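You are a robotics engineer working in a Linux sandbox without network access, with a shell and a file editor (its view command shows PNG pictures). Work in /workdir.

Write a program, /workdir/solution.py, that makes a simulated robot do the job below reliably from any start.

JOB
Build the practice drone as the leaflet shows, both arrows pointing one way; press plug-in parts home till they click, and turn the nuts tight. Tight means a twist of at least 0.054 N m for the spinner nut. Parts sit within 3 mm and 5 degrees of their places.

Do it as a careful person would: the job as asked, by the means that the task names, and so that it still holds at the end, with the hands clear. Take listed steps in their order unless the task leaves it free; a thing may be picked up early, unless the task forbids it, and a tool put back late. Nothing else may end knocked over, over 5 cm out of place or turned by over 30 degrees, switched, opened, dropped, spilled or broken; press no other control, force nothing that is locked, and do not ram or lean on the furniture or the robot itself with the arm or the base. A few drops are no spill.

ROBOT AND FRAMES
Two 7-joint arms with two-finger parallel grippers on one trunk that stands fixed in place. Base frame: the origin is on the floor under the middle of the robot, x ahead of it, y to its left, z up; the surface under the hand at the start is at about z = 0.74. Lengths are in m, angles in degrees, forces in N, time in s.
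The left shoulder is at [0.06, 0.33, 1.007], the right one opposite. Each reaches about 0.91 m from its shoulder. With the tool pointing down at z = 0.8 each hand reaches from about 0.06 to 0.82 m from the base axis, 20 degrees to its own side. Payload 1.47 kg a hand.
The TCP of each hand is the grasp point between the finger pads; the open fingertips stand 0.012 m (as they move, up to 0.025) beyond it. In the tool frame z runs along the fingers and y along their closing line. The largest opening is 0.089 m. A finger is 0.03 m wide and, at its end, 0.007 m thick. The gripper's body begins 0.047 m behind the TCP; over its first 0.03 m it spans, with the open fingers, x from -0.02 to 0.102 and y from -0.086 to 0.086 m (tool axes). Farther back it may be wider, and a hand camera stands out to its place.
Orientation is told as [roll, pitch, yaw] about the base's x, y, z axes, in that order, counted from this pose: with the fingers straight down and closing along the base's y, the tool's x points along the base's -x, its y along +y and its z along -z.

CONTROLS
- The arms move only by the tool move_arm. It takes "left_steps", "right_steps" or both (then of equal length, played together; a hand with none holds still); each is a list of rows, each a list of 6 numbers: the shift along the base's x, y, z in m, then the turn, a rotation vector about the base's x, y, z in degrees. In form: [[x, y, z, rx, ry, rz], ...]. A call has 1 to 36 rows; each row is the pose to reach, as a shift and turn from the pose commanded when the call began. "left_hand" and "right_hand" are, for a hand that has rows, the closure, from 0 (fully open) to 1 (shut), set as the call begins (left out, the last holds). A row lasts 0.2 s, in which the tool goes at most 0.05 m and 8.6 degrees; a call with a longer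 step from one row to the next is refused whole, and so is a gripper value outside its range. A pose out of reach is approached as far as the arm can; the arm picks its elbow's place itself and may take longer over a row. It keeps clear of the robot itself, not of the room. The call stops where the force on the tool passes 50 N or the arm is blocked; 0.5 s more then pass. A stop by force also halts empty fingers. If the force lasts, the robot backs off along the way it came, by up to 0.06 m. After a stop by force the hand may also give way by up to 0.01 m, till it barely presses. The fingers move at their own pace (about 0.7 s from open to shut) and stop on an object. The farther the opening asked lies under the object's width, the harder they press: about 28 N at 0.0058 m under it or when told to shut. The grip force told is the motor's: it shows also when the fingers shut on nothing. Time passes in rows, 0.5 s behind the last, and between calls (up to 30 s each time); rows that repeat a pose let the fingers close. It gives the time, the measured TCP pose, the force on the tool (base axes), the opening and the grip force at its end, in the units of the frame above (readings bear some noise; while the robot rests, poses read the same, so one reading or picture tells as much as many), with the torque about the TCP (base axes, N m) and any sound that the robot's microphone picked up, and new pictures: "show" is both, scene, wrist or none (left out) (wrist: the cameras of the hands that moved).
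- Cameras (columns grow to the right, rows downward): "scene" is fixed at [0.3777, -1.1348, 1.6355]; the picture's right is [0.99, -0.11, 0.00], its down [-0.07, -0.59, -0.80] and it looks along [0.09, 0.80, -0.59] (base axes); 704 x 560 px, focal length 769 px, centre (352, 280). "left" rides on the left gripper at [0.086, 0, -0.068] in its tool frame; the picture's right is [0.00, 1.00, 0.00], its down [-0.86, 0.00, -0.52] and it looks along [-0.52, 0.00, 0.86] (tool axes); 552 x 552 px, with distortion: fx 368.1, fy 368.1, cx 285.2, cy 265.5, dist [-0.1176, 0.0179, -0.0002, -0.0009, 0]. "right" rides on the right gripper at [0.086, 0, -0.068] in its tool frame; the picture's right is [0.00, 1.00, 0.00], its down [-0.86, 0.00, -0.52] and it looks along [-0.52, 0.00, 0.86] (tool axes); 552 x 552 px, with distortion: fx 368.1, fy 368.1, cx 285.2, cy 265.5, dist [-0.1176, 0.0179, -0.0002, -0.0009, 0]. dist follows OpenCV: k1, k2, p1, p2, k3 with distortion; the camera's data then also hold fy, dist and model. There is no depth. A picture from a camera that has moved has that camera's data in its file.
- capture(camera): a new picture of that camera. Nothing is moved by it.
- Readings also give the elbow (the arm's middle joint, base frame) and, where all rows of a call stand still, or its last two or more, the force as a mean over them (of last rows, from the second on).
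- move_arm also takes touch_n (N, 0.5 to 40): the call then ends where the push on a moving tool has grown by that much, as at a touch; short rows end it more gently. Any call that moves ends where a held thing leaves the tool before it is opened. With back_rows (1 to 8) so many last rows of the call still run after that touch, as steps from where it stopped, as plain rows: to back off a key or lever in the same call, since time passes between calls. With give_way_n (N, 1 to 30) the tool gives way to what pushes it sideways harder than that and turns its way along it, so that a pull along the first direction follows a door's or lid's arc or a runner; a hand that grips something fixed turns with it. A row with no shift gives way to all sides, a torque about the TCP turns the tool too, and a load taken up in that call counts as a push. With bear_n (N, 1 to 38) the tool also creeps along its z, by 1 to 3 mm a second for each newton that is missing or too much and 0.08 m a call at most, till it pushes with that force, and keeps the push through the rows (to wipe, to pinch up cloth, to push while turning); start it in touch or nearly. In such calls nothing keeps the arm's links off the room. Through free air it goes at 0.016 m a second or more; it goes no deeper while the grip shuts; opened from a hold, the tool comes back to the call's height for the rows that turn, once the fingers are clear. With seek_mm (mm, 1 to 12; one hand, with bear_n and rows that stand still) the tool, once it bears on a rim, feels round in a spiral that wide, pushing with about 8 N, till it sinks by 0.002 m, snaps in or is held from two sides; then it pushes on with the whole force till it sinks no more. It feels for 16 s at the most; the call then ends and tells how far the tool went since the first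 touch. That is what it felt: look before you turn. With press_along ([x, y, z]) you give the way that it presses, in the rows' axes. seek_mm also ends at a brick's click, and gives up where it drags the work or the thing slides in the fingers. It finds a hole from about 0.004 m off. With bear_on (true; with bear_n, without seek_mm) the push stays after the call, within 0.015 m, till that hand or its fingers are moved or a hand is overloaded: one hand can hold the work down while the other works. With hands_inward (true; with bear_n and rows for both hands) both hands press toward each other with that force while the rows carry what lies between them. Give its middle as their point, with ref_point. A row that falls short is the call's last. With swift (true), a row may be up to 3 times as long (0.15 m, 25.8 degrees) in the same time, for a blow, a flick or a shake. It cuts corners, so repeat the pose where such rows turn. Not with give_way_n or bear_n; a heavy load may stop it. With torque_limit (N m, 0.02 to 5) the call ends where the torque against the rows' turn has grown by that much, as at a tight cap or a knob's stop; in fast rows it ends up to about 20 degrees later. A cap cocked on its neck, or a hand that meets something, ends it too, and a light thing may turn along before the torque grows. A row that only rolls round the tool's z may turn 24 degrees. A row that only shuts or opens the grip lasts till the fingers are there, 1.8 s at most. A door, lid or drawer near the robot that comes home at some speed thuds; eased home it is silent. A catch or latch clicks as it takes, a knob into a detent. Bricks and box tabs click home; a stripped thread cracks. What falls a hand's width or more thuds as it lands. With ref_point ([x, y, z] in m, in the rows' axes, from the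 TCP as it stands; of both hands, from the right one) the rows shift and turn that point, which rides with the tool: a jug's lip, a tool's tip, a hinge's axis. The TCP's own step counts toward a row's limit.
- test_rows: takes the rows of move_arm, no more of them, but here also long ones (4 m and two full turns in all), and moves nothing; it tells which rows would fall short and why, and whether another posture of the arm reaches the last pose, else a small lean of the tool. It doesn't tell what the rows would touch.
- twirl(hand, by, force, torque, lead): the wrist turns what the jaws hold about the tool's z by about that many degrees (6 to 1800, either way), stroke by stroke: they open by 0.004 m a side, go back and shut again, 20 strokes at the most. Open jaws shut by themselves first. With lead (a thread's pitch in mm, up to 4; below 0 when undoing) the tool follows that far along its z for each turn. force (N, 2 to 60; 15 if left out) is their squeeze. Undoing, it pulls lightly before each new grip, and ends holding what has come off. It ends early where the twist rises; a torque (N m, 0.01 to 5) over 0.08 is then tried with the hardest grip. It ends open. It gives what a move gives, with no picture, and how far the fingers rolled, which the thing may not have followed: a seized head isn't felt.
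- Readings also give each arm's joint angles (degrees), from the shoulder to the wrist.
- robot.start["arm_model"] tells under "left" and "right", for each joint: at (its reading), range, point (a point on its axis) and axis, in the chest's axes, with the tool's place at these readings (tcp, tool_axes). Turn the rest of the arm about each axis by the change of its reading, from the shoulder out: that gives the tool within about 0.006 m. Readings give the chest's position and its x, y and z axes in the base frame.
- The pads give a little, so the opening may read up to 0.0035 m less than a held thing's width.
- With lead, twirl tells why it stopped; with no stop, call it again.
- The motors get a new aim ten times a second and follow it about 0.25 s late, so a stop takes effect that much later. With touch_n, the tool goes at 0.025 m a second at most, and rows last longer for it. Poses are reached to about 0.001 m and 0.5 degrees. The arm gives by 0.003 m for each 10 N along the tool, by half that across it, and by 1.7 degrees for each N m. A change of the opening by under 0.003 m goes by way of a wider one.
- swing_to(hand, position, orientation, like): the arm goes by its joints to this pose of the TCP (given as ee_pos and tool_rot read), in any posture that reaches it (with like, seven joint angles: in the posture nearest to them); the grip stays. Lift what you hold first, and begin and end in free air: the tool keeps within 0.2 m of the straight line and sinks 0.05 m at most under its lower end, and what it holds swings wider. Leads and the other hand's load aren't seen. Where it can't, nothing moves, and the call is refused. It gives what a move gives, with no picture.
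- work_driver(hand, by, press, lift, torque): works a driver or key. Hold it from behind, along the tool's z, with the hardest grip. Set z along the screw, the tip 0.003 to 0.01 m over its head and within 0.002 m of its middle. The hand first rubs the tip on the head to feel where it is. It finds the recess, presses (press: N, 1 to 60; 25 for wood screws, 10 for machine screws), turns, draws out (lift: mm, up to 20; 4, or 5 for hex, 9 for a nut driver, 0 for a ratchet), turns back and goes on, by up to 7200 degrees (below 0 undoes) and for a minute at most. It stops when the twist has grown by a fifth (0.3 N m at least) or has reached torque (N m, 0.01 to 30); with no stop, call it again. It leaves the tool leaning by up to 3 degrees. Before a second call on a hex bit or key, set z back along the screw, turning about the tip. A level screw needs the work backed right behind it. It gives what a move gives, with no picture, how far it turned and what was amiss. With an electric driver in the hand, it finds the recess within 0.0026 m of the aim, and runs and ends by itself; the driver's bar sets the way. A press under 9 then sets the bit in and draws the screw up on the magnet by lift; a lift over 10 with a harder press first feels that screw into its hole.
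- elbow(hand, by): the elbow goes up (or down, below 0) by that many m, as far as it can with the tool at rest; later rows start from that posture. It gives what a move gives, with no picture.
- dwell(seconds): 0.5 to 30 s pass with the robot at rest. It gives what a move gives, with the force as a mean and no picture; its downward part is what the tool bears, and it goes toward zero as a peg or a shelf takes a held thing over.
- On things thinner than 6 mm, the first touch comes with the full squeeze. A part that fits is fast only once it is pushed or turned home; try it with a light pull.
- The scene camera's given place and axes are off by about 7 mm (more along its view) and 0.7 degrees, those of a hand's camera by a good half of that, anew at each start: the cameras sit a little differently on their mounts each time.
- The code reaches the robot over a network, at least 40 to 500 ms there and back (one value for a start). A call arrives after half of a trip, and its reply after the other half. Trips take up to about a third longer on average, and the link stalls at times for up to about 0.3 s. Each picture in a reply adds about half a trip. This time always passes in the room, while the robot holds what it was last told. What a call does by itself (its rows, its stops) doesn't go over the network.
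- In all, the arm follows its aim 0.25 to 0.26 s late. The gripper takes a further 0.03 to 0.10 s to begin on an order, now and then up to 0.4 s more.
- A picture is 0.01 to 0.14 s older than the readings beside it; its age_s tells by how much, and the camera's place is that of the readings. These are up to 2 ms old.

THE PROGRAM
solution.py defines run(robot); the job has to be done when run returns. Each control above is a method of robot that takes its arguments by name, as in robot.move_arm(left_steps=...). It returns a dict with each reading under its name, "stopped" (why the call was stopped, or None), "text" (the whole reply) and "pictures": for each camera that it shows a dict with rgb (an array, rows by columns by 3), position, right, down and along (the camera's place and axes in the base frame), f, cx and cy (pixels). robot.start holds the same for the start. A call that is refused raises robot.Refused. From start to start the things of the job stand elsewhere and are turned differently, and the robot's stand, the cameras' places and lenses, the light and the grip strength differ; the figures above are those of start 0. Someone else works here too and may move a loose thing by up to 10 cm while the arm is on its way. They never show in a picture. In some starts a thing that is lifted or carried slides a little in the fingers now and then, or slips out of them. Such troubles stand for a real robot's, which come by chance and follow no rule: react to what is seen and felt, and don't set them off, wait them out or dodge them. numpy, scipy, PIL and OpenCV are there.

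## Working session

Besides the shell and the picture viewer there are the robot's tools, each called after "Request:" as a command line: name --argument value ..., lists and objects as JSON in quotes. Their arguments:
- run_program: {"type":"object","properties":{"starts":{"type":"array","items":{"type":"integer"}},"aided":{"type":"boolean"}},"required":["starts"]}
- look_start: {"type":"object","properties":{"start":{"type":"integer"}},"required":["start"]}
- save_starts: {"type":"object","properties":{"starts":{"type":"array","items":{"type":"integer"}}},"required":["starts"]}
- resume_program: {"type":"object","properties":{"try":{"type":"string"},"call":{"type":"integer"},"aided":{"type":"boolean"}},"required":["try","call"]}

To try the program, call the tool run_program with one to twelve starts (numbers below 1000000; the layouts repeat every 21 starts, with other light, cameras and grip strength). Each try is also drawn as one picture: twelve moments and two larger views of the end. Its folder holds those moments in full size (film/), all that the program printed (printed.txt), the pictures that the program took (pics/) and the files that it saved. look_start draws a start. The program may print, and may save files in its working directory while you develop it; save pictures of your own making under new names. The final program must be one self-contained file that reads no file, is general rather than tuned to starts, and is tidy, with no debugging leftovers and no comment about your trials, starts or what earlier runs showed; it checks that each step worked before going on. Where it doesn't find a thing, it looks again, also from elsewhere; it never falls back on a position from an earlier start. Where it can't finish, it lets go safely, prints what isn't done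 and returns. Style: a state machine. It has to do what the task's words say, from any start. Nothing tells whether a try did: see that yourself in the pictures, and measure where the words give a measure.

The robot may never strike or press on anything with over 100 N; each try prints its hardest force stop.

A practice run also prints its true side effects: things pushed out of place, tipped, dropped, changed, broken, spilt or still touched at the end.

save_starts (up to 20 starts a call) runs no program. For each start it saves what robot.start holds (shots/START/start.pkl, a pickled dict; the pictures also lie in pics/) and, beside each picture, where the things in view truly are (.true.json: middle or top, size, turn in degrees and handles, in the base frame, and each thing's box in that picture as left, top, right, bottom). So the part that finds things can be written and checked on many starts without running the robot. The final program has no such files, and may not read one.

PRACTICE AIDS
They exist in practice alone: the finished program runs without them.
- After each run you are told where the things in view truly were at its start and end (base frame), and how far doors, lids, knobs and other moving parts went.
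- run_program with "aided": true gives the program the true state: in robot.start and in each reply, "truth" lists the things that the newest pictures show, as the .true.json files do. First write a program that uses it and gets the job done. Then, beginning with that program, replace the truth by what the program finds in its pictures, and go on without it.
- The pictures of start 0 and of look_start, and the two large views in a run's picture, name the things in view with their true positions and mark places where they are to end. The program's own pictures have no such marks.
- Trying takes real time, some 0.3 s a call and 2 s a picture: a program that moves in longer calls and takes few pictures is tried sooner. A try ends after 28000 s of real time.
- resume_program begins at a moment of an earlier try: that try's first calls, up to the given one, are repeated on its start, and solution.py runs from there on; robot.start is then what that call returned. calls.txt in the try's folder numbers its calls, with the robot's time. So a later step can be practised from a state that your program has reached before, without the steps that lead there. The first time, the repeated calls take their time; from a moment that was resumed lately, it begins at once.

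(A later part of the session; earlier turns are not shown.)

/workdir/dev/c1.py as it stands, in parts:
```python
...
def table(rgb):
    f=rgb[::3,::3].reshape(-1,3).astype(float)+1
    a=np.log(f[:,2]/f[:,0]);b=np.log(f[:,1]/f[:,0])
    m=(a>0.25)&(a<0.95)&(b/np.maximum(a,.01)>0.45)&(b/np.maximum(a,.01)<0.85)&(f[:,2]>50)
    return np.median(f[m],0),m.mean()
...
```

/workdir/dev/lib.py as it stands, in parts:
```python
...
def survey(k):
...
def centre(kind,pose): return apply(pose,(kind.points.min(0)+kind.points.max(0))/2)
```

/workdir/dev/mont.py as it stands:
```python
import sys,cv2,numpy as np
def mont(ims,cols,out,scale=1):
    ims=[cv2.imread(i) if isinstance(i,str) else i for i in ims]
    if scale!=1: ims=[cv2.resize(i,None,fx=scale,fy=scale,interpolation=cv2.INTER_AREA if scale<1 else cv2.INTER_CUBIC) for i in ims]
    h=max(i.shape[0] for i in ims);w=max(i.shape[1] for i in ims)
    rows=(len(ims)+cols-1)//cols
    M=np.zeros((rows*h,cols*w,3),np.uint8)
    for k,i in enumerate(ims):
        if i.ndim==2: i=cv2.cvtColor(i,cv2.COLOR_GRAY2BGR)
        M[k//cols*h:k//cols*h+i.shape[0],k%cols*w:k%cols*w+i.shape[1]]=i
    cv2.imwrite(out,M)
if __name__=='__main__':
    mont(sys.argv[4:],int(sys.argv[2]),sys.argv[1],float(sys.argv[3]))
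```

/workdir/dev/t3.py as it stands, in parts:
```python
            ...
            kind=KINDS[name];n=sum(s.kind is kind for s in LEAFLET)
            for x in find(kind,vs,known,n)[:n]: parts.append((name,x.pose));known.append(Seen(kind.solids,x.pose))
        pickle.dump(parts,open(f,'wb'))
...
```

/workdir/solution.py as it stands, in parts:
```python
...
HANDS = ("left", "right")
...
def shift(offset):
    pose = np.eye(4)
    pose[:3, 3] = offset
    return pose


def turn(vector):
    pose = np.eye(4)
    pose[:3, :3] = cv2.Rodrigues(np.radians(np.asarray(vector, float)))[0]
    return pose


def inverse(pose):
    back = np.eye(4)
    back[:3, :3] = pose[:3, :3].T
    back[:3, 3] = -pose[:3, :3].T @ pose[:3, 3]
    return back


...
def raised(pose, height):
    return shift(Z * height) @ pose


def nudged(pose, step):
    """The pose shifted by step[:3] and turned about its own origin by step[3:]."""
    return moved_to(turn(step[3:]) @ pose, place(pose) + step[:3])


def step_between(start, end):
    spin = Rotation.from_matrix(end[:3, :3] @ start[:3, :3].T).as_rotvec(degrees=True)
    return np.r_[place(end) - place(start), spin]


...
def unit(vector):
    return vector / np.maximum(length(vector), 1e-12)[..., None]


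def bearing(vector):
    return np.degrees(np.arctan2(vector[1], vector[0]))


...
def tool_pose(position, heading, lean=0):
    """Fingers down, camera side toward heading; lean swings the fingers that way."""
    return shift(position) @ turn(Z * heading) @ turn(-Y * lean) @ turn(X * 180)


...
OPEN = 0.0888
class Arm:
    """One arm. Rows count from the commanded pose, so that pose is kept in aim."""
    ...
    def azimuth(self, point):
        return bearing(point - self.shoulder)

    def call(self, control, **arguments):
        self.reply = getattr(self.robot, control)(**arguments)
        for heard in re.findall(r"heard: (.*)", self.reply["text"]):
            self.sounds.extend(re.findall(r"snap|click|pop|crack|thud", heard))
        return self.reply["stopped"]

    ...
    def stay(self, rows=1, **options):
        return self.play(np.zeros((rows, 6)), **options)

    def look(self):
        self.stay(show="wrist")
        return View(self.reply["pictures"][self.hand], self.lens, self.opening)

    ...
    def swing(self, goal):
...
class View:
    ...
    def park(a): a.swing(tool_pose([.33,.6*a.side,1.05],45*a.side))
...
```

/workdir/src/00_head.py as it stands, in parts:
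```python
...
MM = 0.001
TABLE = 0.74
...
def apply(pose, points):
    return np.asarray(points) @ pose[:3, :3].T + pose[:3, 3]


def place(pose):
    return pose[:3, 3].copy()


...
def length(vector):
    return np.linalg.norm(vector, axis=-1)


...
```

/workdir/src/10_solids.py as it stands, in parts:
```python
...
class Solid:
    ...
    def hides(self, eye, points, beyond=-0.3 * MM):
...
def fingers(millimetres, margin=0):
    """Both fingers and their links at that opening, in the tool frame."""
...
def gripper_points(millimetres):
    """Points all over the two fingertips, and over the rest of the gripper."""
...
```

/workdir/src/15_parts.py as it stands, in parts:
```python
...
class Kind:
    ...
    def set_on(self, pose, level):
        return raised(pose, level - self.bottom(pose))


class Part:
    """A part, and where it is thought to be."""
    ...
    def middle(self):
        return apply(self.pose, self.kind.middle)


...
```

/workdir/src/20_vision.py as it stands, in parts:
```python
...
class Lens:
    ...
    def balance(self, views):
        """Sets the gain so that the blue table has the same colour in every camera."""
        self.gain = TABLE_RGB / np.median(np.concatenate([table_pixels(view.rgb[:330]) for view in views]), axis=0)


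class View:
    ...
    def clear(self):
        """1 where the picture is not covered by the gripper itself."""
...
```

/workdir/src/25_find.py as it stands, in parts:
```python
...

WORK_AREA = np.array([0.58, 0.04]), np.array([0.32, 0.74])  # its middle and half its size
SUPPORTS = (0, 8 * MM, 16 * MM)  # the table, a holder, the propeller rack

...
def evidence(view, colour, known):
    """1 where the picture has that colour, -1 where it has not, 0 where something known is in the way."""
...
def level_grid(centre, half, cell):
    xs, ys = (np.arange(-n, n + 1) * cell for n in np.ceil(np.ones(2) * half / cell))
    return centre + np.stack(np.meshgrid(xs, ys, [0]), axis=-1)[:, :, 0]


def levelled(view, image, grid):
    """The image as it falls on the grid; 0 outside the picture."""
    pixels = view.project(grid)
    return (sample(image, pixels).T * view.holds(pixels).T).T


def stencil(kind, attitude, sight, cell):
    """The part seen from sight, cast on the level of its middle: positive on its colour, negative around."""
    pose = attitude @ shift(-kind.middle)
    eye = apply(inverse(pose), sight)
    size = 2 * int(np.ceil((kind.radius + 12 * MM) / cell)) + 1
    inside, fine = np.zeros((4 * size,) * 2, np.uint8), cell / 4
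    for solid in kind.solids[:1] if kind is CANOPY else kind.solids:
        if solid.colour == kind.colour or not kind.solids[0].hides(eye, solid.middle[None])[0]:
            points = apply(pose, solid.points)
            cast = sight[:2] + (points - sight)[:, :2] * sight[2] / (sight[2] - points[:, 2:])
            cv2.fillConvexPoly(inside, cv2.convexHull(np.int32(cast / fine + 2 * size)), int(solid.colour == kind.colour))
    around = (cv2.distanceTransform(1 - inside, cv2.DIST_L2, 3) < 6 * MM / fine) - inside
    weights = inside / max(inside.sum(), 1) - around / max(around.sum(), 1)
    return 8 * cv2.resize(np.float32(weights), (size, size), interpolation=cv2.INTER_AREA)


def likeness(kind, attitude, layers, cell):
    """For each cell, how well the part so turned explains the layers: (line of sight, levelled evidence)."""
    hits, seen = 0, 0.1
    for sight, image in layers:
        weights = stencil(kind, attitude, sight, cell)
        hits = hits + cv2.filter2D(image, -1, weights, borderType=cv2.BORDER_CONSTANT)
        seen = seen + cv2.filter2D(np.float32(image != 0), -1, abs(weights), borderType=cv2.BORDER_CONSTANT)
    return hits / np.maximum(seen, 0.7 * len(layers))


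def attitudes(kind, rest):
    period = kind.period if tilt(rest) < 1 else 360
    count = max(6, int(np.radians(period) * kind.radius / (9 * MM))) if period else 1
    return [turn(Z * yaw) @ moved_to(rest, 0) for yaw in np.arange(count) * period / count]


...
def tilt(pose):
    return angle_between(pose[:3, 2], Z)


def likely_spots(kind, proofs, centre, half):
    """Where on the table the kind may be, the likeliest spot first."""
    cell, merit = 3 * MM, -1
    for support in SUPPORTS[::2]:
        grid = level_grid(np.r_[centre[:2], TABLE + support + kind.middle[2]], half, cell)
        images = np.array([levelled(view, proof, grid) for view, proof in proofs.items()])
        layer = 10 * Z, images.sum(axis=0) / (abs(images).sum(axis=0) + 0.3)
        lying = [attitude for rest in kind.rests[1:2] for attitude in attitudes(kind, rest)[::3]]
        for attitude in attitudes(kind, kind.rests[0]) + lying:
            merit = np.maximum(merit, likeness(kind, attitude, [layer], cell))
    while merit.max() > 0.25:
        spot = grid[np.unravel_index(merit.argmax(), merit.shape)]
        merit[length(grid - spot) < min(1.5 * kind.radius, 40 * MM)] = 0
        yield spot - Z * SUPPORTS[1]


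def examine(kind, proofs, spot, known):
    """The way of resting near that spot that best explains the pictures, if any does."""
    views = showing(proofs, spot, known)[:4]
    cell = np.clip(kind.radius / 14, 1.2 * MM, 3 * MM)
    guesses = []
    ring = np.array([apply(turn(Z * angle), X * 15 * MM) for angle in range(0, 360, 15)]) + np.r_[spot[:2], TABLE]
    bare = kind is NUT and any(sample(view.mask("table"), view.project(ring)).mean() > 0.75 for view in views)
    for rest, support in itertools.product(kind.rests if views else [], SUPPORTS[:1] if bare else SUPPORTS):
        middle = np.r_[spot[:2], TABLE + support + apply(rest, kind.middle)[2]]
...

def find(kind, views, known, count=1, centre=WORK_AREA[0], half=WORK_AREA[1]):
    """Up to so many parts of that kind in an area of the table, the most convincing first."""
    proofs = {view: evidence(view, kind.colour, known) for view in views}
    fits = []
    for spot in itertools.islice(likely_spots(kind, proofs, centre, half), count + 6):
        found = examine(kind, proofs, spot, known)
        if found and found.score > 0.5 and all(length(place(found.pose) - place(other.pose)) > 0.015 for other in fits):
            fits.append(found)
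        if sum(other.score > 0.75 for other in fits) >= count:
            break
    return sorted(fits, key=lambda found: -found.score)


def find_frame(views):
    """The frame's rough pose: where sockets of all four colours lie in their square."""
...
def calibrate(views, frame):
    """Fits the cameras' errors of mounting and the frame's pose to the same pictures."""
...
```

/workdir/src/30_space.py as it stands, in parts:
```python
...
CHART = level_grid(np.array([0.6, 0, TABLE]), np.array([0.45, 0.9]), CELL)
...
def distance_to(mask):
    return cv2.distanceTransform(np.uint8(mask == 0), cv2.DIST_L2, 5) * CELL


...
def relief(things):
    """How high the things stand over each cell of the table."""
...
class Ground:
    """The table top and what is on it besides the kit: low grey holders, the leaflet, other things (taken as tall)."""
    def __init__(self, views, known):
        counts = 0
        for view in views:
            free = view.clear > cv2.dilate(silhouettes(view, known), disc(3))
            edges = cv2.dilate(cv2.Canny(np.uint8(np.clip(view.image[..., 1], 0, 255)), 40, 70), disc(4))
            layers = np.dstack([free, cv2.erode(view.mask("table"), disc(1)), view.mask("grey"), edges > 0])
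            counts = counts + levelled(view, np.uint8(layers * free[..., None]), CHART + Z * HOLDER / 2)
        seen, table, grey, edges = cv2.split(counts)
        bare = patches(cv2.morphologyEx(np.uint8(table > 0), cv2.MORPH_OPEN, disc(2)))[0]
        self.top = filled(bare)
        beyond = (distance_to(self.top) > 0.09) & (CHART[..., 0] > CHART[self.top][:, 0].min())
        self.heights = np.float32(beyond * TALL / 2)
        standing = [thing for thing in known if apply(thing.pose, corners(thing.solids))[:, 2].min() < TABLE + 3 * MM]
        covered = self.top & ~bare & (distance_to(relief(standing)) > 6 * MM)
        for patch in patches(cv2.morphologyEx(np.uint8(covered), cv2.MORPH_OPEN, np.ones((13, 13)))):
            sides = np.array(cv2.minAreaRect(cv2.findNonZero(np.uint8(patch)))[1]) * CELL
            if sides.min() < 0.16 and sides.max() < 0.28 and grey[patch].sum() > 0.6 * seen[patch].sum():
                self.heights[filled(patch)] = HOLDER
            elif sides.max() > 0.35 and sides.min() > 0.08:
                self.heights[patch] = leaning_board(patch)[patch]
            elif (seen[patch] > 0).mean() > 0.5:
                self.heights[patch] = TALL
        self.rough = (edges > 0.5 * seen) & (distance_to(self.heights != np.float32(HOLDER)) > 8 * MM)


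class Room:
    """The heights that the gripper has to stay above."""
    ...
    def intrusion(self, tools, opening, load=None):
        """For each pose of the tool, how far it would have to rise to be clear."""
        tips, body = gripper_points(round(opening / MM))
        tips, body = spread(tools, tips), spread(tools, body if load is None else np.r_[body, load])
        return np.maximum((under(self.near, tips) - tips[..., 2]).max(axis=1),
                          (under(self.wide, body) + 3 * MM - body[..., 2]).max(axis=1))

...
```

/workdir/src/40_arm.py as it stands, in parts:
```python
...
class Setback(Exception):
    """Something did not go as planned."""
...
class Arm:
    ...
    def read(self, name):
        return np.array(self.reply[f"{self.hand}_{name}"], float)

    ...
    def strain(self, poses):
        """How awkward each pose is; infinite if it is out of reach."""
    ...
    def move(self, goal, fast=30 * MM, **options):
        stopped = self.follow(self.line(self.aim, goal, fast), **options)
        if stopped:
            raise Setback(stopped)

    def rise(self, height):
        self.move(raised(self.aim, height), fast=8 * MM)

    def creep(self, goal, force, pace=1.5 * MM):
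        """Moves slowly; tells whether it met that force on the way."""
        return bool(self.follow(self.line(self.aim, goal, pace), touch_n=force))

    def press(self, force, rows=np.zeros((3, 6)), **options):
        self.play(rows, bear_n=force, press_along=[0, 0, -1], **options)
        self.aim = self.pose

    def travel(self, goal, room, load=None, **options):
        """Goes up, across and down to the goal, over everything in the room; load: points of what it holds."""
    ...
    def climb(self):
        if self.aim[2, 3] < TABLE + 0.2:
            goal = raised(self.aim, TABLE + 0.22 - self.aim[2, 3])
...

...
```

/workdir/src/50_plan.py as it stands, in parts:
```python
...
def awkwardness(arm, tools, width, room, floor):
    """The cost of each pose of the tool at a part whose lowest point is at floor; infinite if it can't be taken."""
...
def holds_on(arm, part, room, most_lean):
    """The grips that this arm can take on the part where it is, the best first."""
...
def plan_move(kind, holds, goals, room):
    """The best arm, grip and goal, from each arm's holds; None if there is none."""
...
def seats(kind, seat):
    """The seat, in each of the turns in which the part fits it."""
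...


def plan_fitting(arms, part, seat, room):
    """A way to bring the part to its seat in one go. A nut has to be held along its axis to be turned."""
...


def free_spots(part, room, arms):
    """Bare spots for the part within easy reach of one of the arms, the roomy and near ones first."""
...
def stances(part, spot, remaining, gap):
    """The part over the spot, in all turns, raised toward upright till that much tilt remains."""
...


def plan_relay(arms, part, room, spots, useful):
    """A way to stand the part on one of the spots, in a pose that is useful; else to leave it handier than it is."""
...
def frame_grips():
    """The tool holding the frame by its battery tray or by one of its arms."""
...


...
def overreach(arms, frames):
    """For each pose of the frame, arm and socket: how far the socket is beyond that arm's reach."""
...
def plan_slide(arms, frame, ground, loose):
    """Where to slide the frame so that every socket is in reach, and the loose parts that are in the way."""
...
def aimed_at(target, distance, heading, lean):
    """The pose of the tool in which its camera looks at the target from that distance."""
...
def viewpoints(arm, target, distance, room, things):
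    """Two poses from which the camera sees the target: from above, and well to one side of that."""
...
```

```bash
cd /workdir && python - <<'EOF'
p='src/25_find.py';s=open(p).read()
a=s.index('    inside, fine = np.zeros((4 * size');b=s.index('def likeness')
s=s[:a]+'''    drawing, fine = np.zeros((4 * size,) * 2, np.uint8), cell / 4
    for solid in kind.solids:
        if solid.colour == kind.colour or not kind.solids[0].hides(eye, solid.middle[None])[0]:
            points = apply(pose, solid.points)
            cast = sight[:2] + (points - sight)[:, :2] * sight[2] / (sight[2] - points[:, 2:])
            cv2.fillConvexPoly(drawing, cv2.convexHull(np.int32(cast / fine + 2 * size)), 1 + (solid.colour != kind.colour))
    inside = drawing == 1
    around = cv2.distanceTransform(np.uint8(~inside), cv2.DIST_L2, 3) < 6 * MM / fine
    around &= ~inside if kind.colour in HUES else drawing == 0
    weights = inside / max(inside.sum(), 1) - around / max(around.sum(), 1)
    return 8 * cv2.resize(np.float32(weights), (size, size), interpolation=cv2.INTER_AREA)


'''+s[b:]
open(p,'w').write(s)
EOF
cat > dev/q.py <<'EOF'
from lib import *
d,L,vs,F=survey(34);known=[Seen(FRAME.solids,F)]
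pr={v:evidence(v,'black',known) for v in vs}
for s in itertools.islice(likely_spots(MAST,pr,*WORK_AREA),12):
    f=examine(MAST,pr,s,known);print(s.round(3),f and (round(f.score,2),place(f.pose).round(3),round(tilt(f.pose))))
EOF
python dev/q.py
```

```text
[ 0.565 -0.023  0.803] None
[ 0.901 -0.443  0.803] None
[ 0.271 -0.284  0.803] None
[ 0.793 -0.674  0.803] None
[0.538 0.034 0.803] None
[0.325 0.436 0.803] None
[ 0.766 -0.638  0.803] None
[ 0.298 -0.671  0.803] None
[ 0.322 -0.437  0.803] None
[0.289 0.679 0.803] None
[0.514 0.067 0.803] None
[ 0.268 -0.209  0.803] None
```

```bash
cd /workdir && python - <<'EOF'
p='src/25_find.py';s=open(p).read()
a=s.index('    for support in SUPPORTS[::2]:');b=s.index('def examine')
s=s[:a]+'''    for rest, support in itertools.product(kind.rests[:2], SUPPORTS[1:2] if len(kind.rests) > 1 else SUPPORTS[::2]):
        grid = level_grid(np.r_[centre[:2], TABLE + support + apply(rest, kind.middle)[2]], half, cell)
        images = np.array([levelled(view, proof, grid) for view, proof in proofs.items()])
        layer = 10 * Z, images.sum(axis=0) / (abs(images).sum(axis=0) + 0.3)
        merits.append(np.max([likeness(kind, attitude, [layer], cell) for attitude in attitudes(kind, rest)], axis=0))
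        grids.append(grid)
    merits, grids = np.ravel(merits), np.reshape(grids, (-1, 3))
    while merits.max() > 0.25:
        spot = grids[merits.argmax()]
        merits[length((grids - spot)[:, :2]) < min(1.5 * kind.radius, 30 * MM)] = 0
        yield spot


'''+s[b:]
s=s.replace("cell, merit = 3 * MM, -1","cell, merits, grids = 3 * MM, [], []")
s=s.replace('''WORK_AREA = np.array([0.58, 0.04]), np.array([0.32, 0.74])  # its middle and half its size
''','')
s=s.replace("def find(kind, views, known, count=1, centre=WORK_AREA[0], half=WORK_AREA[1]):","def find(kind, views, known, centre, half, count=1):")
open(p,'w').write(s)
p='src/30_space.py';s=open(p).read()
s=s.replace('''        beyond = (distance_to(self.top) > 0.09) & (CHART[..., 0] > CHART[self.top][:, 0].min())
''','''        low, high = CHART[self.top][:, :2].min(axis=0), np.minimum(CHART[self.top][:, :2].max(axis=0), 0.92)
        self.area = (low + high) / 2, (high - low) / 2 + 0.02
        beyond = (distance_to(self.top) > 0.09) & (CHART[..., 0] > low[0])
''')
open(p,'w').write(s)
EOF
sed -i 's/find(kind,vs,known,n)/find(kind,vs,known,*area,n)/; s/^    known=\[Seen(FRAME.solids,F)\]/    known=[Seen(FRAME.solids,F)];area=Ground(vs,known).area/' dev/t3.py dev/t2.py
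export OMP_NUM_THREADS=1; rm tmp/parts_34.pkl;python dev/t3.py 34; (python dev/t2.py 21 22 23 24 25 26 27 28 > tmp/o1 2>&1 &  python dev/t2.py 29 30 31 32 33 34 35 > tmp/o2 2>&1; wait); cat tmp/o1 tmp/o2 | grep -v total | cut -c1-200
```

```text
34 16 [('antenna mast', 62)] 1.2
== 21 
  spinner nut 2.8s [0.69 [-0.4 -0.2  0.3] t0/0] 
== 22 
  spinner nut 3.2s [0.67 [-0.2  1.7  0.3] t0/0] [0.62 [-0.2 -0.4  0.3] t0/0] [0.59 [-1.2 -0.   0.3] t0/0] 
== 23 
  black propeller 5.4s [0.70 [ 2.1  0.3 -0.4] t0/0]
  spinner nut 2.8s [0.70 [ 0.  -0.   0.3] t0/0] [0.69 [-0.7  0.7  0.3] t0/0] 
== 24 
  spinner nut 2.4s [0.70 [0.4 0.3 0.3] t0/0] [0.69 [0.3 1.  0.3] t0/0] [0.68 [-1.1 -0.2  0.3] t0/0] 
== 25 
  antenna mast 4.2s MISS([0.363, -0.084, 0.77] t0)
  spinner nut 3.0s [0.69 [0.4 0.5 0.3] t0/0] [0.69 [0.9 1.2 0.3] t0/0] [0.67 [-0.8  0.3  0.3] t0/0] 
== 26 
  spinner nut 3.4s [0.68 [3.8 1.3 0.3] t0/0] [0.68 [0.  0.4 0.3] t0/0] [0.67 [-2.  -1.7  0.3] t0/0] F4(0.54 [0.631 0.364 0.759] t0 n62) 
== 27 
  spinner nut 2.5s [0.66 [-0.8 -0.1  0.3] t0/0] [0.63 [0.9 0.5 0.3] t0/0] [0.58 [-1.5 -0.7  0.3] t0/0] [0.57 [-1.6  0.6  0.3] t0/0] 
== 28 
  spinner nut 2.8s [0.68 [-1.   0.3  0.3] t0/0] [0.68 [0.5 0.4 0.3] t0/0] [0.65 [0.2 1.3 0.3] t0/0] 
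== 29 
  spinner nut 2.7s [0.65 [-0.7 -1.4  0.3] t0/0] 
== 30 
  spinner nut 2.7s [0.68 [-1.2 -0.2  0.3] t0/0] [0.61 [-1.7 -0.1  0.3] t0/0] 
== 31 
  red motor 2.8s [0.69 [0.9 0.8 0. ] t90/90]
  spinner nut 2.8s [0.68 [-1.6  0.9  0.3] t0/0] [0.66 [-0.5 -0.7  0.3] t0/0] [0.64 [-4.4 -0.9  0.3] t0/0] 
== 32 
  spinner nut 3.5s [0.68 [-0.5 -0.   0.3] t0/0] [0.66 [0.4 1.8 0.3] t0/0] [0.64 [0.2 0.5 0.3] t0/0] [0.57 [0.2 1.4 0.3] t0/0] 
== 33 
  spinner nut 2.2s [0.63 [-0.3  0.9  0.3] t0/0] 
== 34 
  spinner nut 2.4s [0.68 [ 0.8 -1.1  0.3] t0/0] [0.64 [ 0.5 -0.8  0.3] t0/0] [0.61 [ 0.4 -1.   0.3] t0/0] 
== 35 
  spinner nut 3.0s [0.64 [-0.6  0.3  0.3] t0/0] F4(0.62 [ 0.507 -0.257  0.748] t90 n61) 
```

```bash
cd /workdir && cat > src/60_job.py <<'EOF'
# ---------------------------------------------------------------- the job

SURVEY = [(0.42, 0.60, 0.34, 0, 31), (0.70, 0.52, 0.42, 0, 31), (0.72, 0.31, 0.42, 0, 31), (0.42, 0.43, 0.34, 0, 45),
          (0.47, 0.29, 0.34, 0, 31), (0.42, 0.11, 0.34, 0, 45), (0.70, 0.10, 0.42, 0, 31),
          (0.58, 0.18, 0.42, -90, -5), (0.58, 0.45, 0.42, -90, -5)]  # x, y, distance, heading, lean, for the left hand
KINDS = [CONTROLLER, BATTERY, *MOTORS.values(), ORANGE_PROPELLER, BLACK_PROPELLER, MAST, CANOPY, NUT]  # the plainest first
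HOVER = 32 * MM
TORQUE = 0.08  # N m; tight is 0.054
PITCH = 0.8  # mm
MOST_SETBACKS = 8  # in one step of the leaflet


class GiveUp(Exception):
    """The job can't be finished."""


class Job:
    """The state machine. Each state is a method that returns the next one."""

    def __init__(self, robot):
        self.sounds = []
        self.arms = [Arm(robot, hand, self.sounds) for hand in HANDS]
        self.arm = self.arms[1]
        self.frame = self.ground = None
        self.todo, self.done, self.loose = list(LEAFLET), [], []
        self.part = self.plan = self.view = None
        self.errand = "fit"  # or "aside": what is to happen to self.part
        self.keep_clear = []  # what a part that is put aside has to stay away from
        self.direct = False  # whether the plan ends at the seat
        self.held = None  # the pose of the part in the tool's frame
        self.setbacks = self.relays = 0

    def run(self):
        state = self.survey
        try:
            while state:
                try:
                    state = state()
                except Setback as setback:
                    self.setbacks += 1
                    if self.setbacks > MOST_SETBACKS:
                        raise GiveUp(setback) from setback
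                    print(f"Trying again: {setback}")
                    state = self.recover
        except GiveUp as reason:
            self.abandon(reason)

    # ---- what is where

    @property
    def seat(self):
        return self.frame @ self.todo[0].seat

    def drone(self, steps, frame=None):
        frame = self.frame if frame is None else frame
        return [Part(FRAME, frame)] + [Part(step.kind, frame @ step.seat) for step in steps]

    def things(self, without=None):
        return self.drone(self.done) + [part for part in self.loose if part is not without]

    def room(self, without=None):
        return Room(self.ground, self.things(without))

    def use(self, arm):
        """Only one arm is over the table at a time."""
        if arm is not self.arm:
            self.arm.park()
            self.arm = arm

    def tour(self, offset=0):
        views = []
        for arm in sorted(self.arms, key=lambda arm: arm is self.arm):
            self.use(arm)
            arm.climb()
            arm.stay(opening=OPEN)
            for x, y, distance, heading, lean in SURVEY:
                arm.swing(aimed_at(np.array([x, (y + offset) * arm.side, TABLE]), distance, heading * arm.side, lean))
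                views.append(arm.look())
        return views

    def look_at(self, target, distance, arm=None):
        self.use(arm or min(self.arms, key=lambda arm: arm.distance(target) - 0.1 * (arm is self.arm)))
        room, views = self.room(), []
        for pose in viewpoints(self.arm, target, distance, room, self.things(self.part))[::-1]:
            self.arm.travel(pose, room, opening=OPEN)
            views.append(self.arm.look())
        if not views:
            raise Setback("there is no place to look from")
        return views

    def track_frame(self, views, others=()):
        """Corrects the frame's pose by these views; tells whether they show it where it was."""
        hiding = [*self.things(self.part)[1:], *others]
        found = fit(views, FRAME.solids, self.frame, ON_TABLE * [[1], [1], [0.01]], hiding, (14, 7, 3, 2))
        if found.score > 0.55:
            self.frame = found.pose
        return found.score > 0.55

    def relocate_frame(self):
        views = self.look_at(place(self.frame), 0.36)
        if not self.track_frame(views):
            self.frame = next((pose for pose in map(find_frame, self.wider(views)) if pose is not None), self.frame)
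            if not self.track_frame(self.look_at(place(self.frame), 0.36)):
                raise Setback("the frame is not where it was")

    def wider(self, views):
        yield views
        yield self.tour(0.02 * (self.setbacks % 3 - 1))

    # ---- states: getting ready

    def survey(self):
        views = self.tour(-0.02 * self.setbacks)
        for arm in self.arms:
            arm.lens.balance([view for view in views if view.lens is arm.lens])
        frame = find_frame(views)
        if frame is None:
            raise Setback("the frame is not in sight")
        ground = Ground(views, [Part(FRAME, frame)])
        room = Room(ground, [])
        for arm in sorted(self.arms, key=lambda arm: arm is not self.arm):
            self.use(arm)
            for heading, height in (-110, 0.21), (-60, 0.13), (0, 0.21), (60, 0.13), (110, 0.21):
                pose = tool_pose(place(frame) + Z * height, arm.azimuth(place(frame)) + heading)
                while arm.distance(place(pose)) > 0.4 and (arm.strain(pose)[0] == np.inf or room.intrusion(pose, OPEN)[0] > -0.04):
                    pose = shift(0.02 * unit((arm.shoulder - place(pose)) * [1, 1, 0])) @ pose
                arm.swing(pose)
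                views.append(arm.look())
        found = calibrate(views, frame)
        if found.score < 0.6:
            raise Setback("the pictures of the frame don't agree")
        self.frame, self.loose = found.pose, []
        for kind in KINDS:
            count = sum(step.kind is kind for step in LEAFLET)
            self.loose += [Part(kind, found.pose) for found in find(kind, views, self.things(), *ground.area, count)[:count]]
        self.ground = Ground(views, self.things())
        return self.choose

    def choose(self):
        """Decides what to handle next: the frame, a part that is in the way, or the next part of the leaflet."""
        self.part = None
        if not self.todo:
            return self.final_check
        kind = self.todo[0].kind
        motors_due = self.todo[0].arm and overreach(self.arms, self.frame).min(axis=1).max() > 0.01
        if motors_due or min(arm.distance(place(self.seat)) for arm in self.arms) > UPRIGHT_REACH + 0.01:
            return self.slide_frame
        self.keep_clear = self.drone(LEAFLET)
        if self.todo[0].arm:
            self.part = next(filter(self.would_be_hemmed_in, self.loose), None)
        self.errand = "aside" if self.part else "fit"
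        if not self.part:
            self.part = self.handiest(kind)
        return self.inspect if self.part else self.search

    def would_be_hemmed_in(self, part):
        """Whether the next step would leave no room to pick this part up."""
        coming = self.drone(self.todo[:1])[1]
        if part.kind is coming.kind or length(part.middle - coming.middle) > 0.2 or self.relays > 3:
            return False
        room = Room(self.ground, self.things(part) + [coming])
        return not any(grip.cost < 25 for arm in self.arms for grip in holds_on(arm, part, room, 30))

    def handiest(self, kind):
        """Of the loose parts of this kind, the one that leaves the best pairing of parts and seats."""
        parts = [part for part in self.loose if part.kind is kind]
        sides = [(self.frame @ step.seat)[1, 3] for step in self.todo if step.kind is kind]
        parts.sort(key=lambda part: part.pose[1, 3])
        return parts[min(sorted(sides).index(sides[0]), len(parts) - 1)] if parts else None

    def slide_frame(self):
        """Draws the frame closer, over the table, till all its sockets are in reach."""
        goal, blocking = plan_slide(self.arms, self.frame, self.ground, self.loose)
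        if blocking:
            step = step_between(self.frame, goal)
            self.keep_clear = self.drone(LEAFLET, goal) + [Part(FRAME, nudged(self.frame, step * k / 8)) for k in range(8)]
            self.part, self.errand = blocking[0], "aside"
            return self.inspect
        self.relocate_frame()
        options = []
        for arm, grip in itertools.product(self.arms, frame_grips()):
            cost = grip.cost
            for frame in self.frame, goal:
                room = Room(self.ground, self.drone(self.done, frame)[1:] + self.loose)
                cost += awkwardness(arm, frame @ grip.pose, grip.width, room, TABLE)[0]
            options.append(Plan(cost, arm, grip, goal))
        cost, arm, grip, _ = min(options, key=lambda plan: plan.cost)
        if cost == np.inf:
            raise Setback("the frame can't be gripped")
        self.use(arm)
        arm.travel(raised(self.frame @ grip.pose, 0.05), self.room(), opening=grip.width + SLACK)
        if not self.track_frame([arm.look()]):
            raise Setback("the frame has moved")
        self.take_hold(self.frame @ grip.pose, grip.width)
        arm.move(nudged(goal @ grip.pose, arm.bias), fast=6 * MM)
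        self.frame = goal
        self.let_go(grip.width)
        self.relocate_frame()
        return self.choose

    # ---- states: picking a part up

    def search(self):
        """Looks for the part round its last place, then over the whole table."""
        kind = self.part.kind if self.part else self.todo[0].kind
        near = self.look_at(self.part.middle, 0.36) if self.part else []
        if self.part:
            self.loose.remove(self.part)
        for views in filter(None, self.wider(near)):
            self.track_frame(views)
            finds = [found for found in find(kind, views, self.things(), *self.ground.area) if found.score > 0.55]
            if finds:
                self.part = Part(kind, finds[0].pose)
                self.loose.append(self.part)
                return self.choose
        self.part = None
        raise Setback(f"the {kind.name} is not in sight")

    def make_plan(self):
        part, room = self.part, self.room(self.part)

        def useful(moved):
            return self.errand == "aside" or plan_fitting(self.arms, moved, self.seat, room)

        self.plan = self.errand == "fit" and useful(part)
        self.direct = bool(self.plan)
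        if not self.direct:
            takers = [arm for arm in self.arms if self.errand == "aside" or arm.distance(place(self.seat)) < UPRIGHT_REACH + 0.02]
            spots = free_spots(part, Room(self.ground, self.things(part) + self.keep_clear), takers or self.arms)
            self.plan = plan_relay(self.arms, part, room, spots, useful)
        return self.plan

    def inspect(self):
        """Measures the part from close by and plans its move."""
        part, plan = self.part, self.make_plan()
        views = self.look_at(part.middle, 0.17 + part.kind.radius / 2, plan.arm if plan else None)
        if length(part.middle - place(self.frame)) < 0.22:
            self.track_frame(views)
        finds = find(part.kind, views, self.things(part), part.middle, 0.04 + part.kind.radius)
        if not finds or finds[0].score < 0.55:
            return self.search
        before, part.pose = part.middle, finds[0].pose
        if length(part.middle - before) > 0.03:
            raise Setback(f"the {part.kind.name} has moved")
        if not self.make_plan():
            raise Setback(f"there is no way to move the {part.kind.name}")
        return self.grasp

    def grasp(self):
        part, (_, arm, grip, _) = self.part, self.plan
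        others = self.things(part)
        self.use(arm)
        tool = part.pose @ grip.pose
        above = apply(part.pose, part.kind.points)[:, 2].max() - apply(tool, gripper_points(round(grip.width / MM))[0])[:, 2].min()
        arm.travel(raised(tool, above + 0.015), self.room(), opening=grip.width + SLACK)
        found = fit([arm.look()], part.solids, part.pose, ON_TABLE * [[1], [1], [0.01]], others, (6, 3, 2))
        if found.score < 0.4 or length(place(found.pose) - place(part.pose)) > 4 * MM:
            raise Setback(f"the {part.kind.name} has moved")
        self.take_hold(tool, grip.width)
        view = arm.look()
        found = fit([view], part.solids, view.tool @ inverse(grip.pose), ON_TABLE * [[1], [1], [0.1]], others, (8, 4, 2))
        self.held = inverse(view.tool) @ found.pose
        arm.rise(HOVER)
        return self.carry

    def take_hold(self, tool, width):
        arm = self.arm
        goal = nudged(tool, arm.bias)
        arm.move(raised(goal, arm.aim[2, 3] - goal[2, 3]))
        if arm.creep(goal, 5, pace=3 * MM) and arm.pose[2, 3] > goal[2, 3] + 2 * MM:
            self.ground.rough |= distance_to(relief([Seen(fingers(round(arm.opening / MM))[:2], tool)])) == 0
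            raise Setback("the fingers met something")
        arm.move(goal)
        arm.stay(4, opening=0)
        if not -4.5 * MM < arm.opening - width < 3 * MM:
            raise Setback("the fingers did not close on the part")

    def let_go(self, width):
        self.held = None
        self.arm.stay(3, opening=width + SLACK * 0.7)
        self.arm.rise(0.05)

    # ---- states: putting it in its place

    def track_held(self):
        """Takes a picture, and notes it if the part has shifted in the fingers."""
        view = self.arm.look()
        if self.arm.opening < self.plan.grip.width - 5 * MM:
            raise Setback(f"the {self.part.kind.name} has slipped out")
        still = fit([view], self.part.solids, view.tool @ self.held, ON_TABLE * 0.001, reaches=(2,))
        moved = fit([view], self.part.solids, view.tool @ self.held, ANY_WAY * 0.2, reaches=(20, 10, 5, 3, 2))
        if moved.score > still.score + 0.15:
            self.held = inverse(view.tool) @ moved.pose
        self.part.pose = view.tool @ self.held
        return view

    def tool_for(self, pose):
        """The aim that brings the held part to that pose."""
        kind = self.part.kind
        if not kind.period:
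            pose = pose @ turn(Z * bearing((inverse(pose) @ self.part.pose)[:3, 0]))
        return nudged(pose @ inverse(self.held), self.arm.bias)

    def carry(self):
        arm, goal = self.arm, self.plan.goal
        self.track_held()
        arm.travel(raised(goal, HOVER) @ self.plan.grip.pose, self.room(self.part), apply(self.held, self.part.kind.points))
        return self.line_up if self.direct else self.set_down

    def set_down(self):
        arm, part = self.arm, self.part
        self.track_held()
        tool = self.tool_for(self.plan.goal)
        arm.move(raised(tool, 8 * MM), fast=8 * MM)
        arm.creep(raised(tool, -0.5 * MM), 2.5, pace=MM)
        part.pose = part.kind.set_on(self.plan.goal, TABLE)
        self.let_go(self.plan.grip.width)
        self.relays += 1
        if self.relays > MOST_SETBACKS:
            raise GiveUp(f"the {part.kind.name} can't be brought to its place")
        return self.choose

    def line_up(self):
        """Brings the part right over its seat, as the camera sees both."""
        on_frame = inverse(self.frame) @ self.plan.goal
        for _ in range(3):
            if not self.track_frame([self.track_held()], [self.part]):
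                raise Setback("the frame is not where it was")
            self.plan = self.plan._replace(goal=self.frame @ on_frame)
            tool = raised(self.tool_for(self.plan.goal), HOVER)
            error = step_between(self.arm.aim, tool)
            if length(error[:3]) < 3 * MM and length(error[3:]) < 3:
                break
            self.arm.move(tool, fast=8 * MM)
        if self.room(self.part).intrusion(raised(tool, -HOVER), self.plan.grip.width)[0] > 2 * MM:
            raise Setback(f"the {self.part.kind.name} has shifted in the fingers")
        return self.screw if self.part.kind is NUT else self.insert

    def insert(self):
        """Lowers the part into its seat; a plug-in part is pressed till it clicks."""
        arm, kind = self.arm, self.part.kind
        tool = self.tool_for(self.plan.goal)
        clicks = kind not in PROPELLERS.values()
        self.sounds.clear()

        def home():
            return self.sounds[-1:] in (["snap"], ["click"]) if clicks else arm.pose[2, 3] < tool[2, 3] + 2 * MM

        arm.move(raised(tool, 21 * MM), fast=4 * MM)
        arm.creep(raised(tool, -3 * MM if clicks else -0.5 * MM), 7 if clicks else 3)
        if not home():
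            arm.press(12, seek_mm=3)
        if not home():
            arm.press(12, [np.r_[0, 0, 0, Z * 6 * np.sin(k * np.pi / 16)] for k in range(33)])
        if not home():
            arm.rise(HOVER)
            raise Setback(f"the {kind.name} did not go home")
        arm.move(arm.pose)
        self.let_go(self.plan.grip.width)
        return self.check

    def screw(self):
        """Sets the nut on its shaft and turns it till it is tight."""
        arm = self.arm
        tool = self.tool_for(self.plan.goal)
        self.sounds.clear()
        arm.move(raised(tool, 14 * MM), fast=4 * MM)
        arm.creep(raised(tool, 3.5 * MM), 3, pace=MM)
        if arm.pose[2, 3] > tool[2, 3] + 6.5 * MM:
            arm.press(8, seek_mm=2)
        self.held = None
        for _ in range(4):
            stopped = arm.call("twirl", hand=arm.hand, by=900, force=20, torque=TORQUE, lead=PITCH)
            arm.aim = arm.pose
            if stopped:
                break
        self.let_go(NUT.widths[0])
        if not stopped or "twist" not in stopped:
            raise Setback("the nut did not get tight")
        return self.check

    def seen_at_seat(self, step, views):
        """Where on the frame the views show the step's part; None if it isn't in its place."""
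        seat = self.frame @ step.seat
        others = self.drone([other for other in self.done if other is not step])
        freedom = np.diag([0.2 * MM, 0.2 * MM, 5 * MM, 0, 0, 5])[[0, 1, 2, 5]]
        found = fit(views, step.kind.solids, seat, freedom, others, (8, 4, 2))
        in_place = found.score > 0.45 and length(place(found.pose) - place(seat)) < 2.5 * MM
        return inverse(self.frame) @ found.pose if in_place else None

    def check(self):
        step = self.todo[0]
        self.part.pose = self.seat
        views = [self.arm.look()]
        if not self.track_frame(views, [self.part]) or self.seen_at_seat(step, views) is None:
            views = self.look_at(self.part.middle, 0.2, self.arm)
            if not self.track_frame(views, [self.part]) or self.seen_at_seat(step, views) is None:
                raise Setback(f"the {step.kind.name} is not in its place")
        self.loose.remove(self.part)
        self.done.append(self.todo.pop(0))
        self.setbacks = self.relays = 0
        print(f"Fitted: {title(step)}")
        return self.choose

    # ---- states: setbacks and the end

    def recover(self):
        """Frees the hand, putting down what it still holds, and starts the step again."""
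        arm = self.arm
        if self.ground is None:
            return self.survey
        arm.stay()
        if self.held is not None and arm.opening > self.plan.grip.width - 5 * MM:
            self.put_back()
        else:
            if self.held is not None:
                self.part.pose = self.part.kind.set_on(arm.pose @ self.held, TABLE)
            self.let_go(min(arm.opening, OPEN - SLACK))
        self.relocate_frame()
        return self.choose

    def put_back(self):
        arm, part = self.arm, self.part
        room = self.room(part)
        part.pose = arm.pose @ self.held
        grip = self.plan.grip._replace(pose=inverse(self.held))
        spots = list(itertools.islice(free_spots(part, Room(self.ground, self.things(part) + self.keep_clear), [arm]), 12))
        for remaining, spot in itertools.product((0, tilt(part.pose)), spots):
            plan = plan_move(part.kind, {arm: [grip]}, stances(part, spot, remaining, 0), room)
            if plan:
                self.plan = plan
                self.carry()
                self.set_down()
                return
        raise GiveUp(f"there is no place to put the {part.kind.name} down")

    def final_check(self):
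        self.arm.park()
        print("The drone is built.")

    def abandon(self, reason):
        print(f"Stopped: {reason}. Not done: {', '.join(map(title, self.todo))}.")


def title(step):
    return step.kind.name + (f" on the {step.arm} arm" if step.arm else "")


def run(robot):
    Job(robot).run()
EOF
cat > dev/trace.py <<'EOF'


# ================================================================ development tracing
import time as _time, pickle as _pickle, sys as _sys, base64 as _b64, zlib as _zlib, traceback as _tb
_LOG = open("trace.txt", "w"); _N = [0, 0]; _T0 = _time.time(); _JOB = []
np.set_printoptions(suppress=True, linewidth=200)
def _log(*a): print(*a, file=_LOG, flush=True)
_print = print
def print(*a, **k):
    _print(*a, **k)
    if "file" not in k: _print("##", *a, file=_LOG, flush=True)
def _p(pose): return f"{((place(pose) - Z * TABLE) / MM).round(1)} y{bearing(pose[:3, 0]):.1f} t{min(tilt(pose), 180 - tilt(pose)):.1f}"
_call = Arm.call
def _traced_call(self, control, **k):
    n = len(self.sounds); _N[0] += 1
    try: r = _call(self, control, **k)
    except Setback as e:
        _log(f"  {_N[0]} REFUSED {control} {e}"); raise
    o = self.reply; rows = k.get(self.hand + "_steps")
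    opts = {a.replace(self.hand + "_", ""): (round(b, 2) if isinstance(b, float) else b) for a, b in k.items() if not isinstance(b, list) and a != "hand"}
    extra = {a: b for a, b in o.items() if a not in ("stopped", "text", "time_s", "pictures", "truth") and not a.startswith(("left", "right", "chest"))}
    if "seek_mm" in k or "bear_n" in k: extra["text"] = [l for l in o["text"].split("\n") if not l.startswith(("left_", "right_", "chest", "time_s"))]
    _log(f"  {_N[0]} {o['time_s']} {self.hand[0]} {control[:5]}{len(rows) if rows else ''} {opts or ''} {_p(self.pose)} F{self.read('contact_force')} w{self.opening / MM:.1f} J3,7={self.read('joint angles')[[2, 6]].round()}", self.sounds[n:] or "", r or "", extra or "")
    if o.get("pictures"):
        pic = dict(o["pictures"][self.hand]); pic["rgb"] = cv2.imencode(".jpg", pic["rgb"], [cv2.IMWRITE_JPEG_QUALITY, 98, cv2.IMWRITE_JPEG_SAMPLING_FACTOR, cv2.IMWRITE_JPEG_SAMPLING_FACTOR_444])[1]
        _pickle.dump(dict(n=_N[0], pic=pic, hand=self.hand, opening=self.opening, truth=o.get("truth"), state=_state(_JOB[0], False)), _VIEWS); _VIEWS.flush()
    return r
_VIEWS = open("views.pkl", "wb")
Arm.call = _traced_call
_fit = fit
def fit(views, solids, pose, *a, **k):
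    r = _fit(views, solids, pose, *a, **k); who = _sys._getframe(1).f_code.co_name
    if who != "examine":
        s = step_between(pose, r.pose); _log(f"     fit/{who} {r.score:.2f} n{r.count} d{(s[:3] / MM).round(1)}{s[3:].round(1)}")
    return r
_find = find
def find(kind, *a, **k):
    r = _find(kind, *a, **k); _log(f"     find {kind.name}:", [f"{f.score:.2f} {_p(f.pose)}" for f in r]); return r
_NAMES = {k.name: k for k in KINDS}
def _state(job, full=True):
    d = dict(frame=job.frame, done=[(s.kind.name, s.seat, s.arm) for s in job.done], todo=[(s.kind.name, s.seat, s.arm) for s in job.todo],
             loose=[(p.kind.name, p.pose) for p in job.loose], part=job.loose.index(job.part) if job.part in job.loose else None, held=job.held,
             arm=job.arms.index(job.arm), arms=[(a.lens.error, a.lens.gain, a.aim, a.bias) for a in job.arms], n=_N[0])
    if full: d.update(ground=job.ground and job.ground.__dict__, start={k: job.arms[0].robot.start[k] for k in ("arm_model", "chest position")})
    return d
def _restore(job, d):
    job.frame, job.held = d["frame"], d["held"]
    job.done, job.todo = ([Step(_NAMES[n], s, a) for n, s, a in d[key]] for key in ("done", "todo"))
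    job.loose = [Part(_NAMES[n], p) for n, p in d["loose"]]; job.arm = job.arms[d["arm"]]; _N[0] = d["n"]
    job.part = None if d["part"] is None else job.loose[d["part"]]
    for a, v in zip(job.arms, d["arms"]): a.lens.error, a.lens.gain, a.aim, a.bias = v
    if d.get("ground"): job.ground = Ground.__new__(Ground); job.ground.__dict__.update(d["ground"])
def _wrap(name):
    f = getattr(Job, name)
    def g(self, *a, **k):
        if name == "choose":
            open(f"state_{_N[0]:04d}.pkz", "wb").write(_zlib.compress(_pickle.dumps(_state(self))))
            if len(self.done) >= _STOP_AFTER: return None
        t = _time.process_time()
        if name != "make_plan": _log(f"{name} [{self.part.kind.name if self.part else ''}] real {_time.time() - _T0:.0f}")
        r = f(self, *a, **k)
        if name == "make_plan":
            _log(f"     plan {self.errand} direct={self.direct}", r and f"{r.arm.hand} cost {r.cost:.0f} lean {r.grip.lean} w{r.grip.width / MM:.0f} from {_p(self.part.pose)} to {_p(r.goal)}", f"{_time.process_time() - t:.1f}s")
        return r
    setattr(Job, name, g)
for _name in "survey choose slide_frame search make_plan inspect grasp carry set_down line_up insert screw check recover put_back final_check reseat".split():
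    if hasattr(Job, _name): _wrap(_name)
def run(robot):
    if _RESUME:
        d = _pickle.loads(_zlib.decompress(_b64.b64decode(_RESUME)))
        for k, v in d["start"].items(): robot.start.setdefault(k, v)
    job = Job(robot); _JOB.append(job)
    if _RESUME:
        _restore(job, d); job.survey = lambda: job.choose
    try: job.run()
    except Exception: print(_tb.format_exc()[-900:])
    print(f"done {len(job.done)}/16 sim {job.arm.reply['time_s']} real {_time.time() - _T0:.0f}")
EOF
cat > dev/build.sh <<'EOF'
#!/bin/bash
# build.sh [stop_after] [state file]
cd /workdir; cat src/*.py dev/trace.py > solution.py
echo "_STOP_AFTER = ${1:-99}" >> solution.py
if [ -n "$2" ]; then echo "_RESUME = '$(base64 -w0 $2)'" >> solution.py; else echo "_RESUME = None" >> solution.py; fi
python -m py_compile solution.py
EOF
chmod +x dev/build.sh
cat > dev/dry.py <<'EOF'
from lib import *
class R:
    class Refused(Exception): pass
for k in map(int,sys.argv[1:]):
    d,L,vs,F=survey(k);r=R();r.start=d['start'];job=Job(r);job.frame=F
    job.loose=[Part(KINDS_[n],p) for n,p in pickle.load(open(f'tmp/parts_{k}.pkl','rb'))]
    job.ground=Ground(vs,job.things());del vs;t0=time.time();out=f'== {k} frame {place(F)[:2].round(2)}:'
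    for it in range(40):
        if not job.todo: break
        st=job.choose().__name__
        if st=='slide_frame':
            goal,b=plan_slide(job.arms,job.frame,job.ground,job.loose)
            if not b:
                s=step_between(job.frame,goal);out+=f' SLIDE{(s[:2]*1e3).round()}{s[5]:.0f}';job.frame=goal;continue
            job.slide_frame()
        p=job.make_plan();nm=job.part.kind.name.split();nm=nm[0][0]+nm[-1][:3]
        if not p: out+=f' {nm}:NOPLAN({place(job.part.pose).round(2)} {job.errand})';job.loose.remove(job.part);job.done.append(job.todo.pop(0));continue
        if job.direct: out+=f' {nm}:{p.arm.hand[0]}{p.grip.lean or ""}'+(f'(c{p.cost:.0f})' if p.cost>25 else '');job.loose.remove(job.part);job.done.append(job.todo.pop(0));job.relays=0
        else: out+=f' {nm}:{job.errand.upper()}-{p.arm.hand[0]}{p.grip.lean or ""}{place(p.goal)[:2].round(2)}t{tilt(p.goal):.0f}';job.part.pose=p.goal if tilt(p.goal)>30 else shift(np.r_[place(p.goal)[:2],TABLE])@turn(Z*bearing(p.goal[:3,0]));job.relays+=1
    print(out,f'{time.time()-t0:.0f}s',flush=True)
EOF
sed -i 's/^KINDS={/KINDS_={/' dev/lib.py; sed -i 's/KINDS\[/KINDS_[/g' dev/t2.py dev/t3.py
export OMP_NUM_THREADS=1; (timeout 550 python dev/dry.py 21 22 23 24 25 26 27 28 > tmp/o1 2>&1 &  timeout 550 python dev/dry.py 31 34 35 29 30 32 33 > tmp/o2 2>&1; wait); cat tmp/o1 tmp/o2
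```

```text
== 21 frame [0.55 0.03]: fcon:r ccan:r bbat:r rmot:l10 gmot:l bmot:l ymot:l amas:r bpro:l10(c28) bpro:l opro:l opro:l snut:r snut:r snut:l snut:FIT-r10[ 0.39 -0.01]t0 snut:l 6s
== 22 frame [0.61 0.17]: fcon:l ccan:r20(c31) bbat:l SLIDE[-105. -120.]0 rmot:l gmot:l bmot:l ymot:l amas:r bpro:l bpro:l opro:l opro:l snut:l snut:r snut:r snut:r 4s
== 23 frame [0.71 0.1 ]: fcon:ASIDE-l[0.62 0.29]t0 SLIDE[-135.  -60.]-10 fcon:l ccan:r bbat:r rmot:l gmot:r bmot:l ymot:l amas:r bpro:NOPLAN([0.81 0.54 0.76] fit) bpro:l10(c34) opro:l20(c40) opro:l snut:l snut:r snut:r snut:r 6s
== 24 frame [ 0.66 -0.02]: SLIDE[-90.  -0.]0 fcon:r ccan:r bbat:r rmot:l gmot:l20 bmot:l ymot:l amas:r bpro:l snut:ASIDE-l[ 0.51 -0.19]t0 bpro:l opro:NOPLAN([0.65 0.18 0.76] fit) opro:l snut:l snut:r snut:r snut:r 5s
== 25 frame [0.63 0.04]: fcon:l ccan:r bbat:r SLIDE[-90.  30.]0 rmot:l gmot:l bmot:l ymot:l amas:l bpro:l bpro:l opro:l opro:l snut:r snut:l snut:l snut:r 5s
== 26 frame [0.6  0.15]: fcon:l ccan:r bbat:r10(c26) SLIDE[-90. -15.]-10 rmot:l gmot:l bmot:r ymot:l amas:l bpro:l bpro:l opro:l opro:l snut:r snut:r snut:l snut:l 5s
== 27 frame [ 0.53 -0.03]: fcon:r ccan:r bbat:r rmot:r gmot:l bmot:l10 ymot:l amas:r bpro:l bpro:l10(c27) opro:l opro:l snut:l snut:r snut:r snut:FIT-r10[ 0.74 -0.37]t0 snut:r 5s
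== 28 frame [0.62 0.09]: fcon:r10 ccan:r10 bbat:r20(c29) SLIDE[-45. -30.]0 rmot:l gmot:l10 bmot:l ymot:l amas:r bpro:l bpro:l opro:l10(c30) opro:l snut:l snut:r snut:r snut:FIT-r10[ 0.54 -0.08]t0 snut:l 5s
== 31 frame [0.58 0.19]: fcon:l ccan:l bbat:l10 rmot:FIT-l53[0.5  0.56]t0 rmot:l gmot:l bmot:l ymot:l amas:l bpro:l bpro:l opro:l opro:l snut:r snut:l snut:FIT-r[ 0.58 -0.11]t0 snut:l snut:FIT-r[ 0.58 -0.11]t0 snut:l 9s
== 34 frame [0.54 0.01]: fcon:r10 ccan:r bbat:r rmot:l10 gmot:l bmot:l ymot:l amas:r(c26) bpro:l10(c32) bpro:l opro:l opro:l snut:r snut:r snut:r snut:FIT-r20[ 0.73 -0.21]t0 snut:r 3s
Traceback (most recent call last):
  File "/workdir/dev/dry.py", line 16, in <module>
    p=job.make_plan();nm=job.part.kind.name.split();nm=nm[0][0]+nm[-1][:3]
  File "<string>", line 1456, in make_plan
  File "<string>", line 1454, in useful
  File "<string>", line 1123, in plan_fitting
AttributeError: 'NoneType' object has no attribute 'kind'
```

```bash
cd /workdir && dev/build.sh
```

```text
(no output)
```

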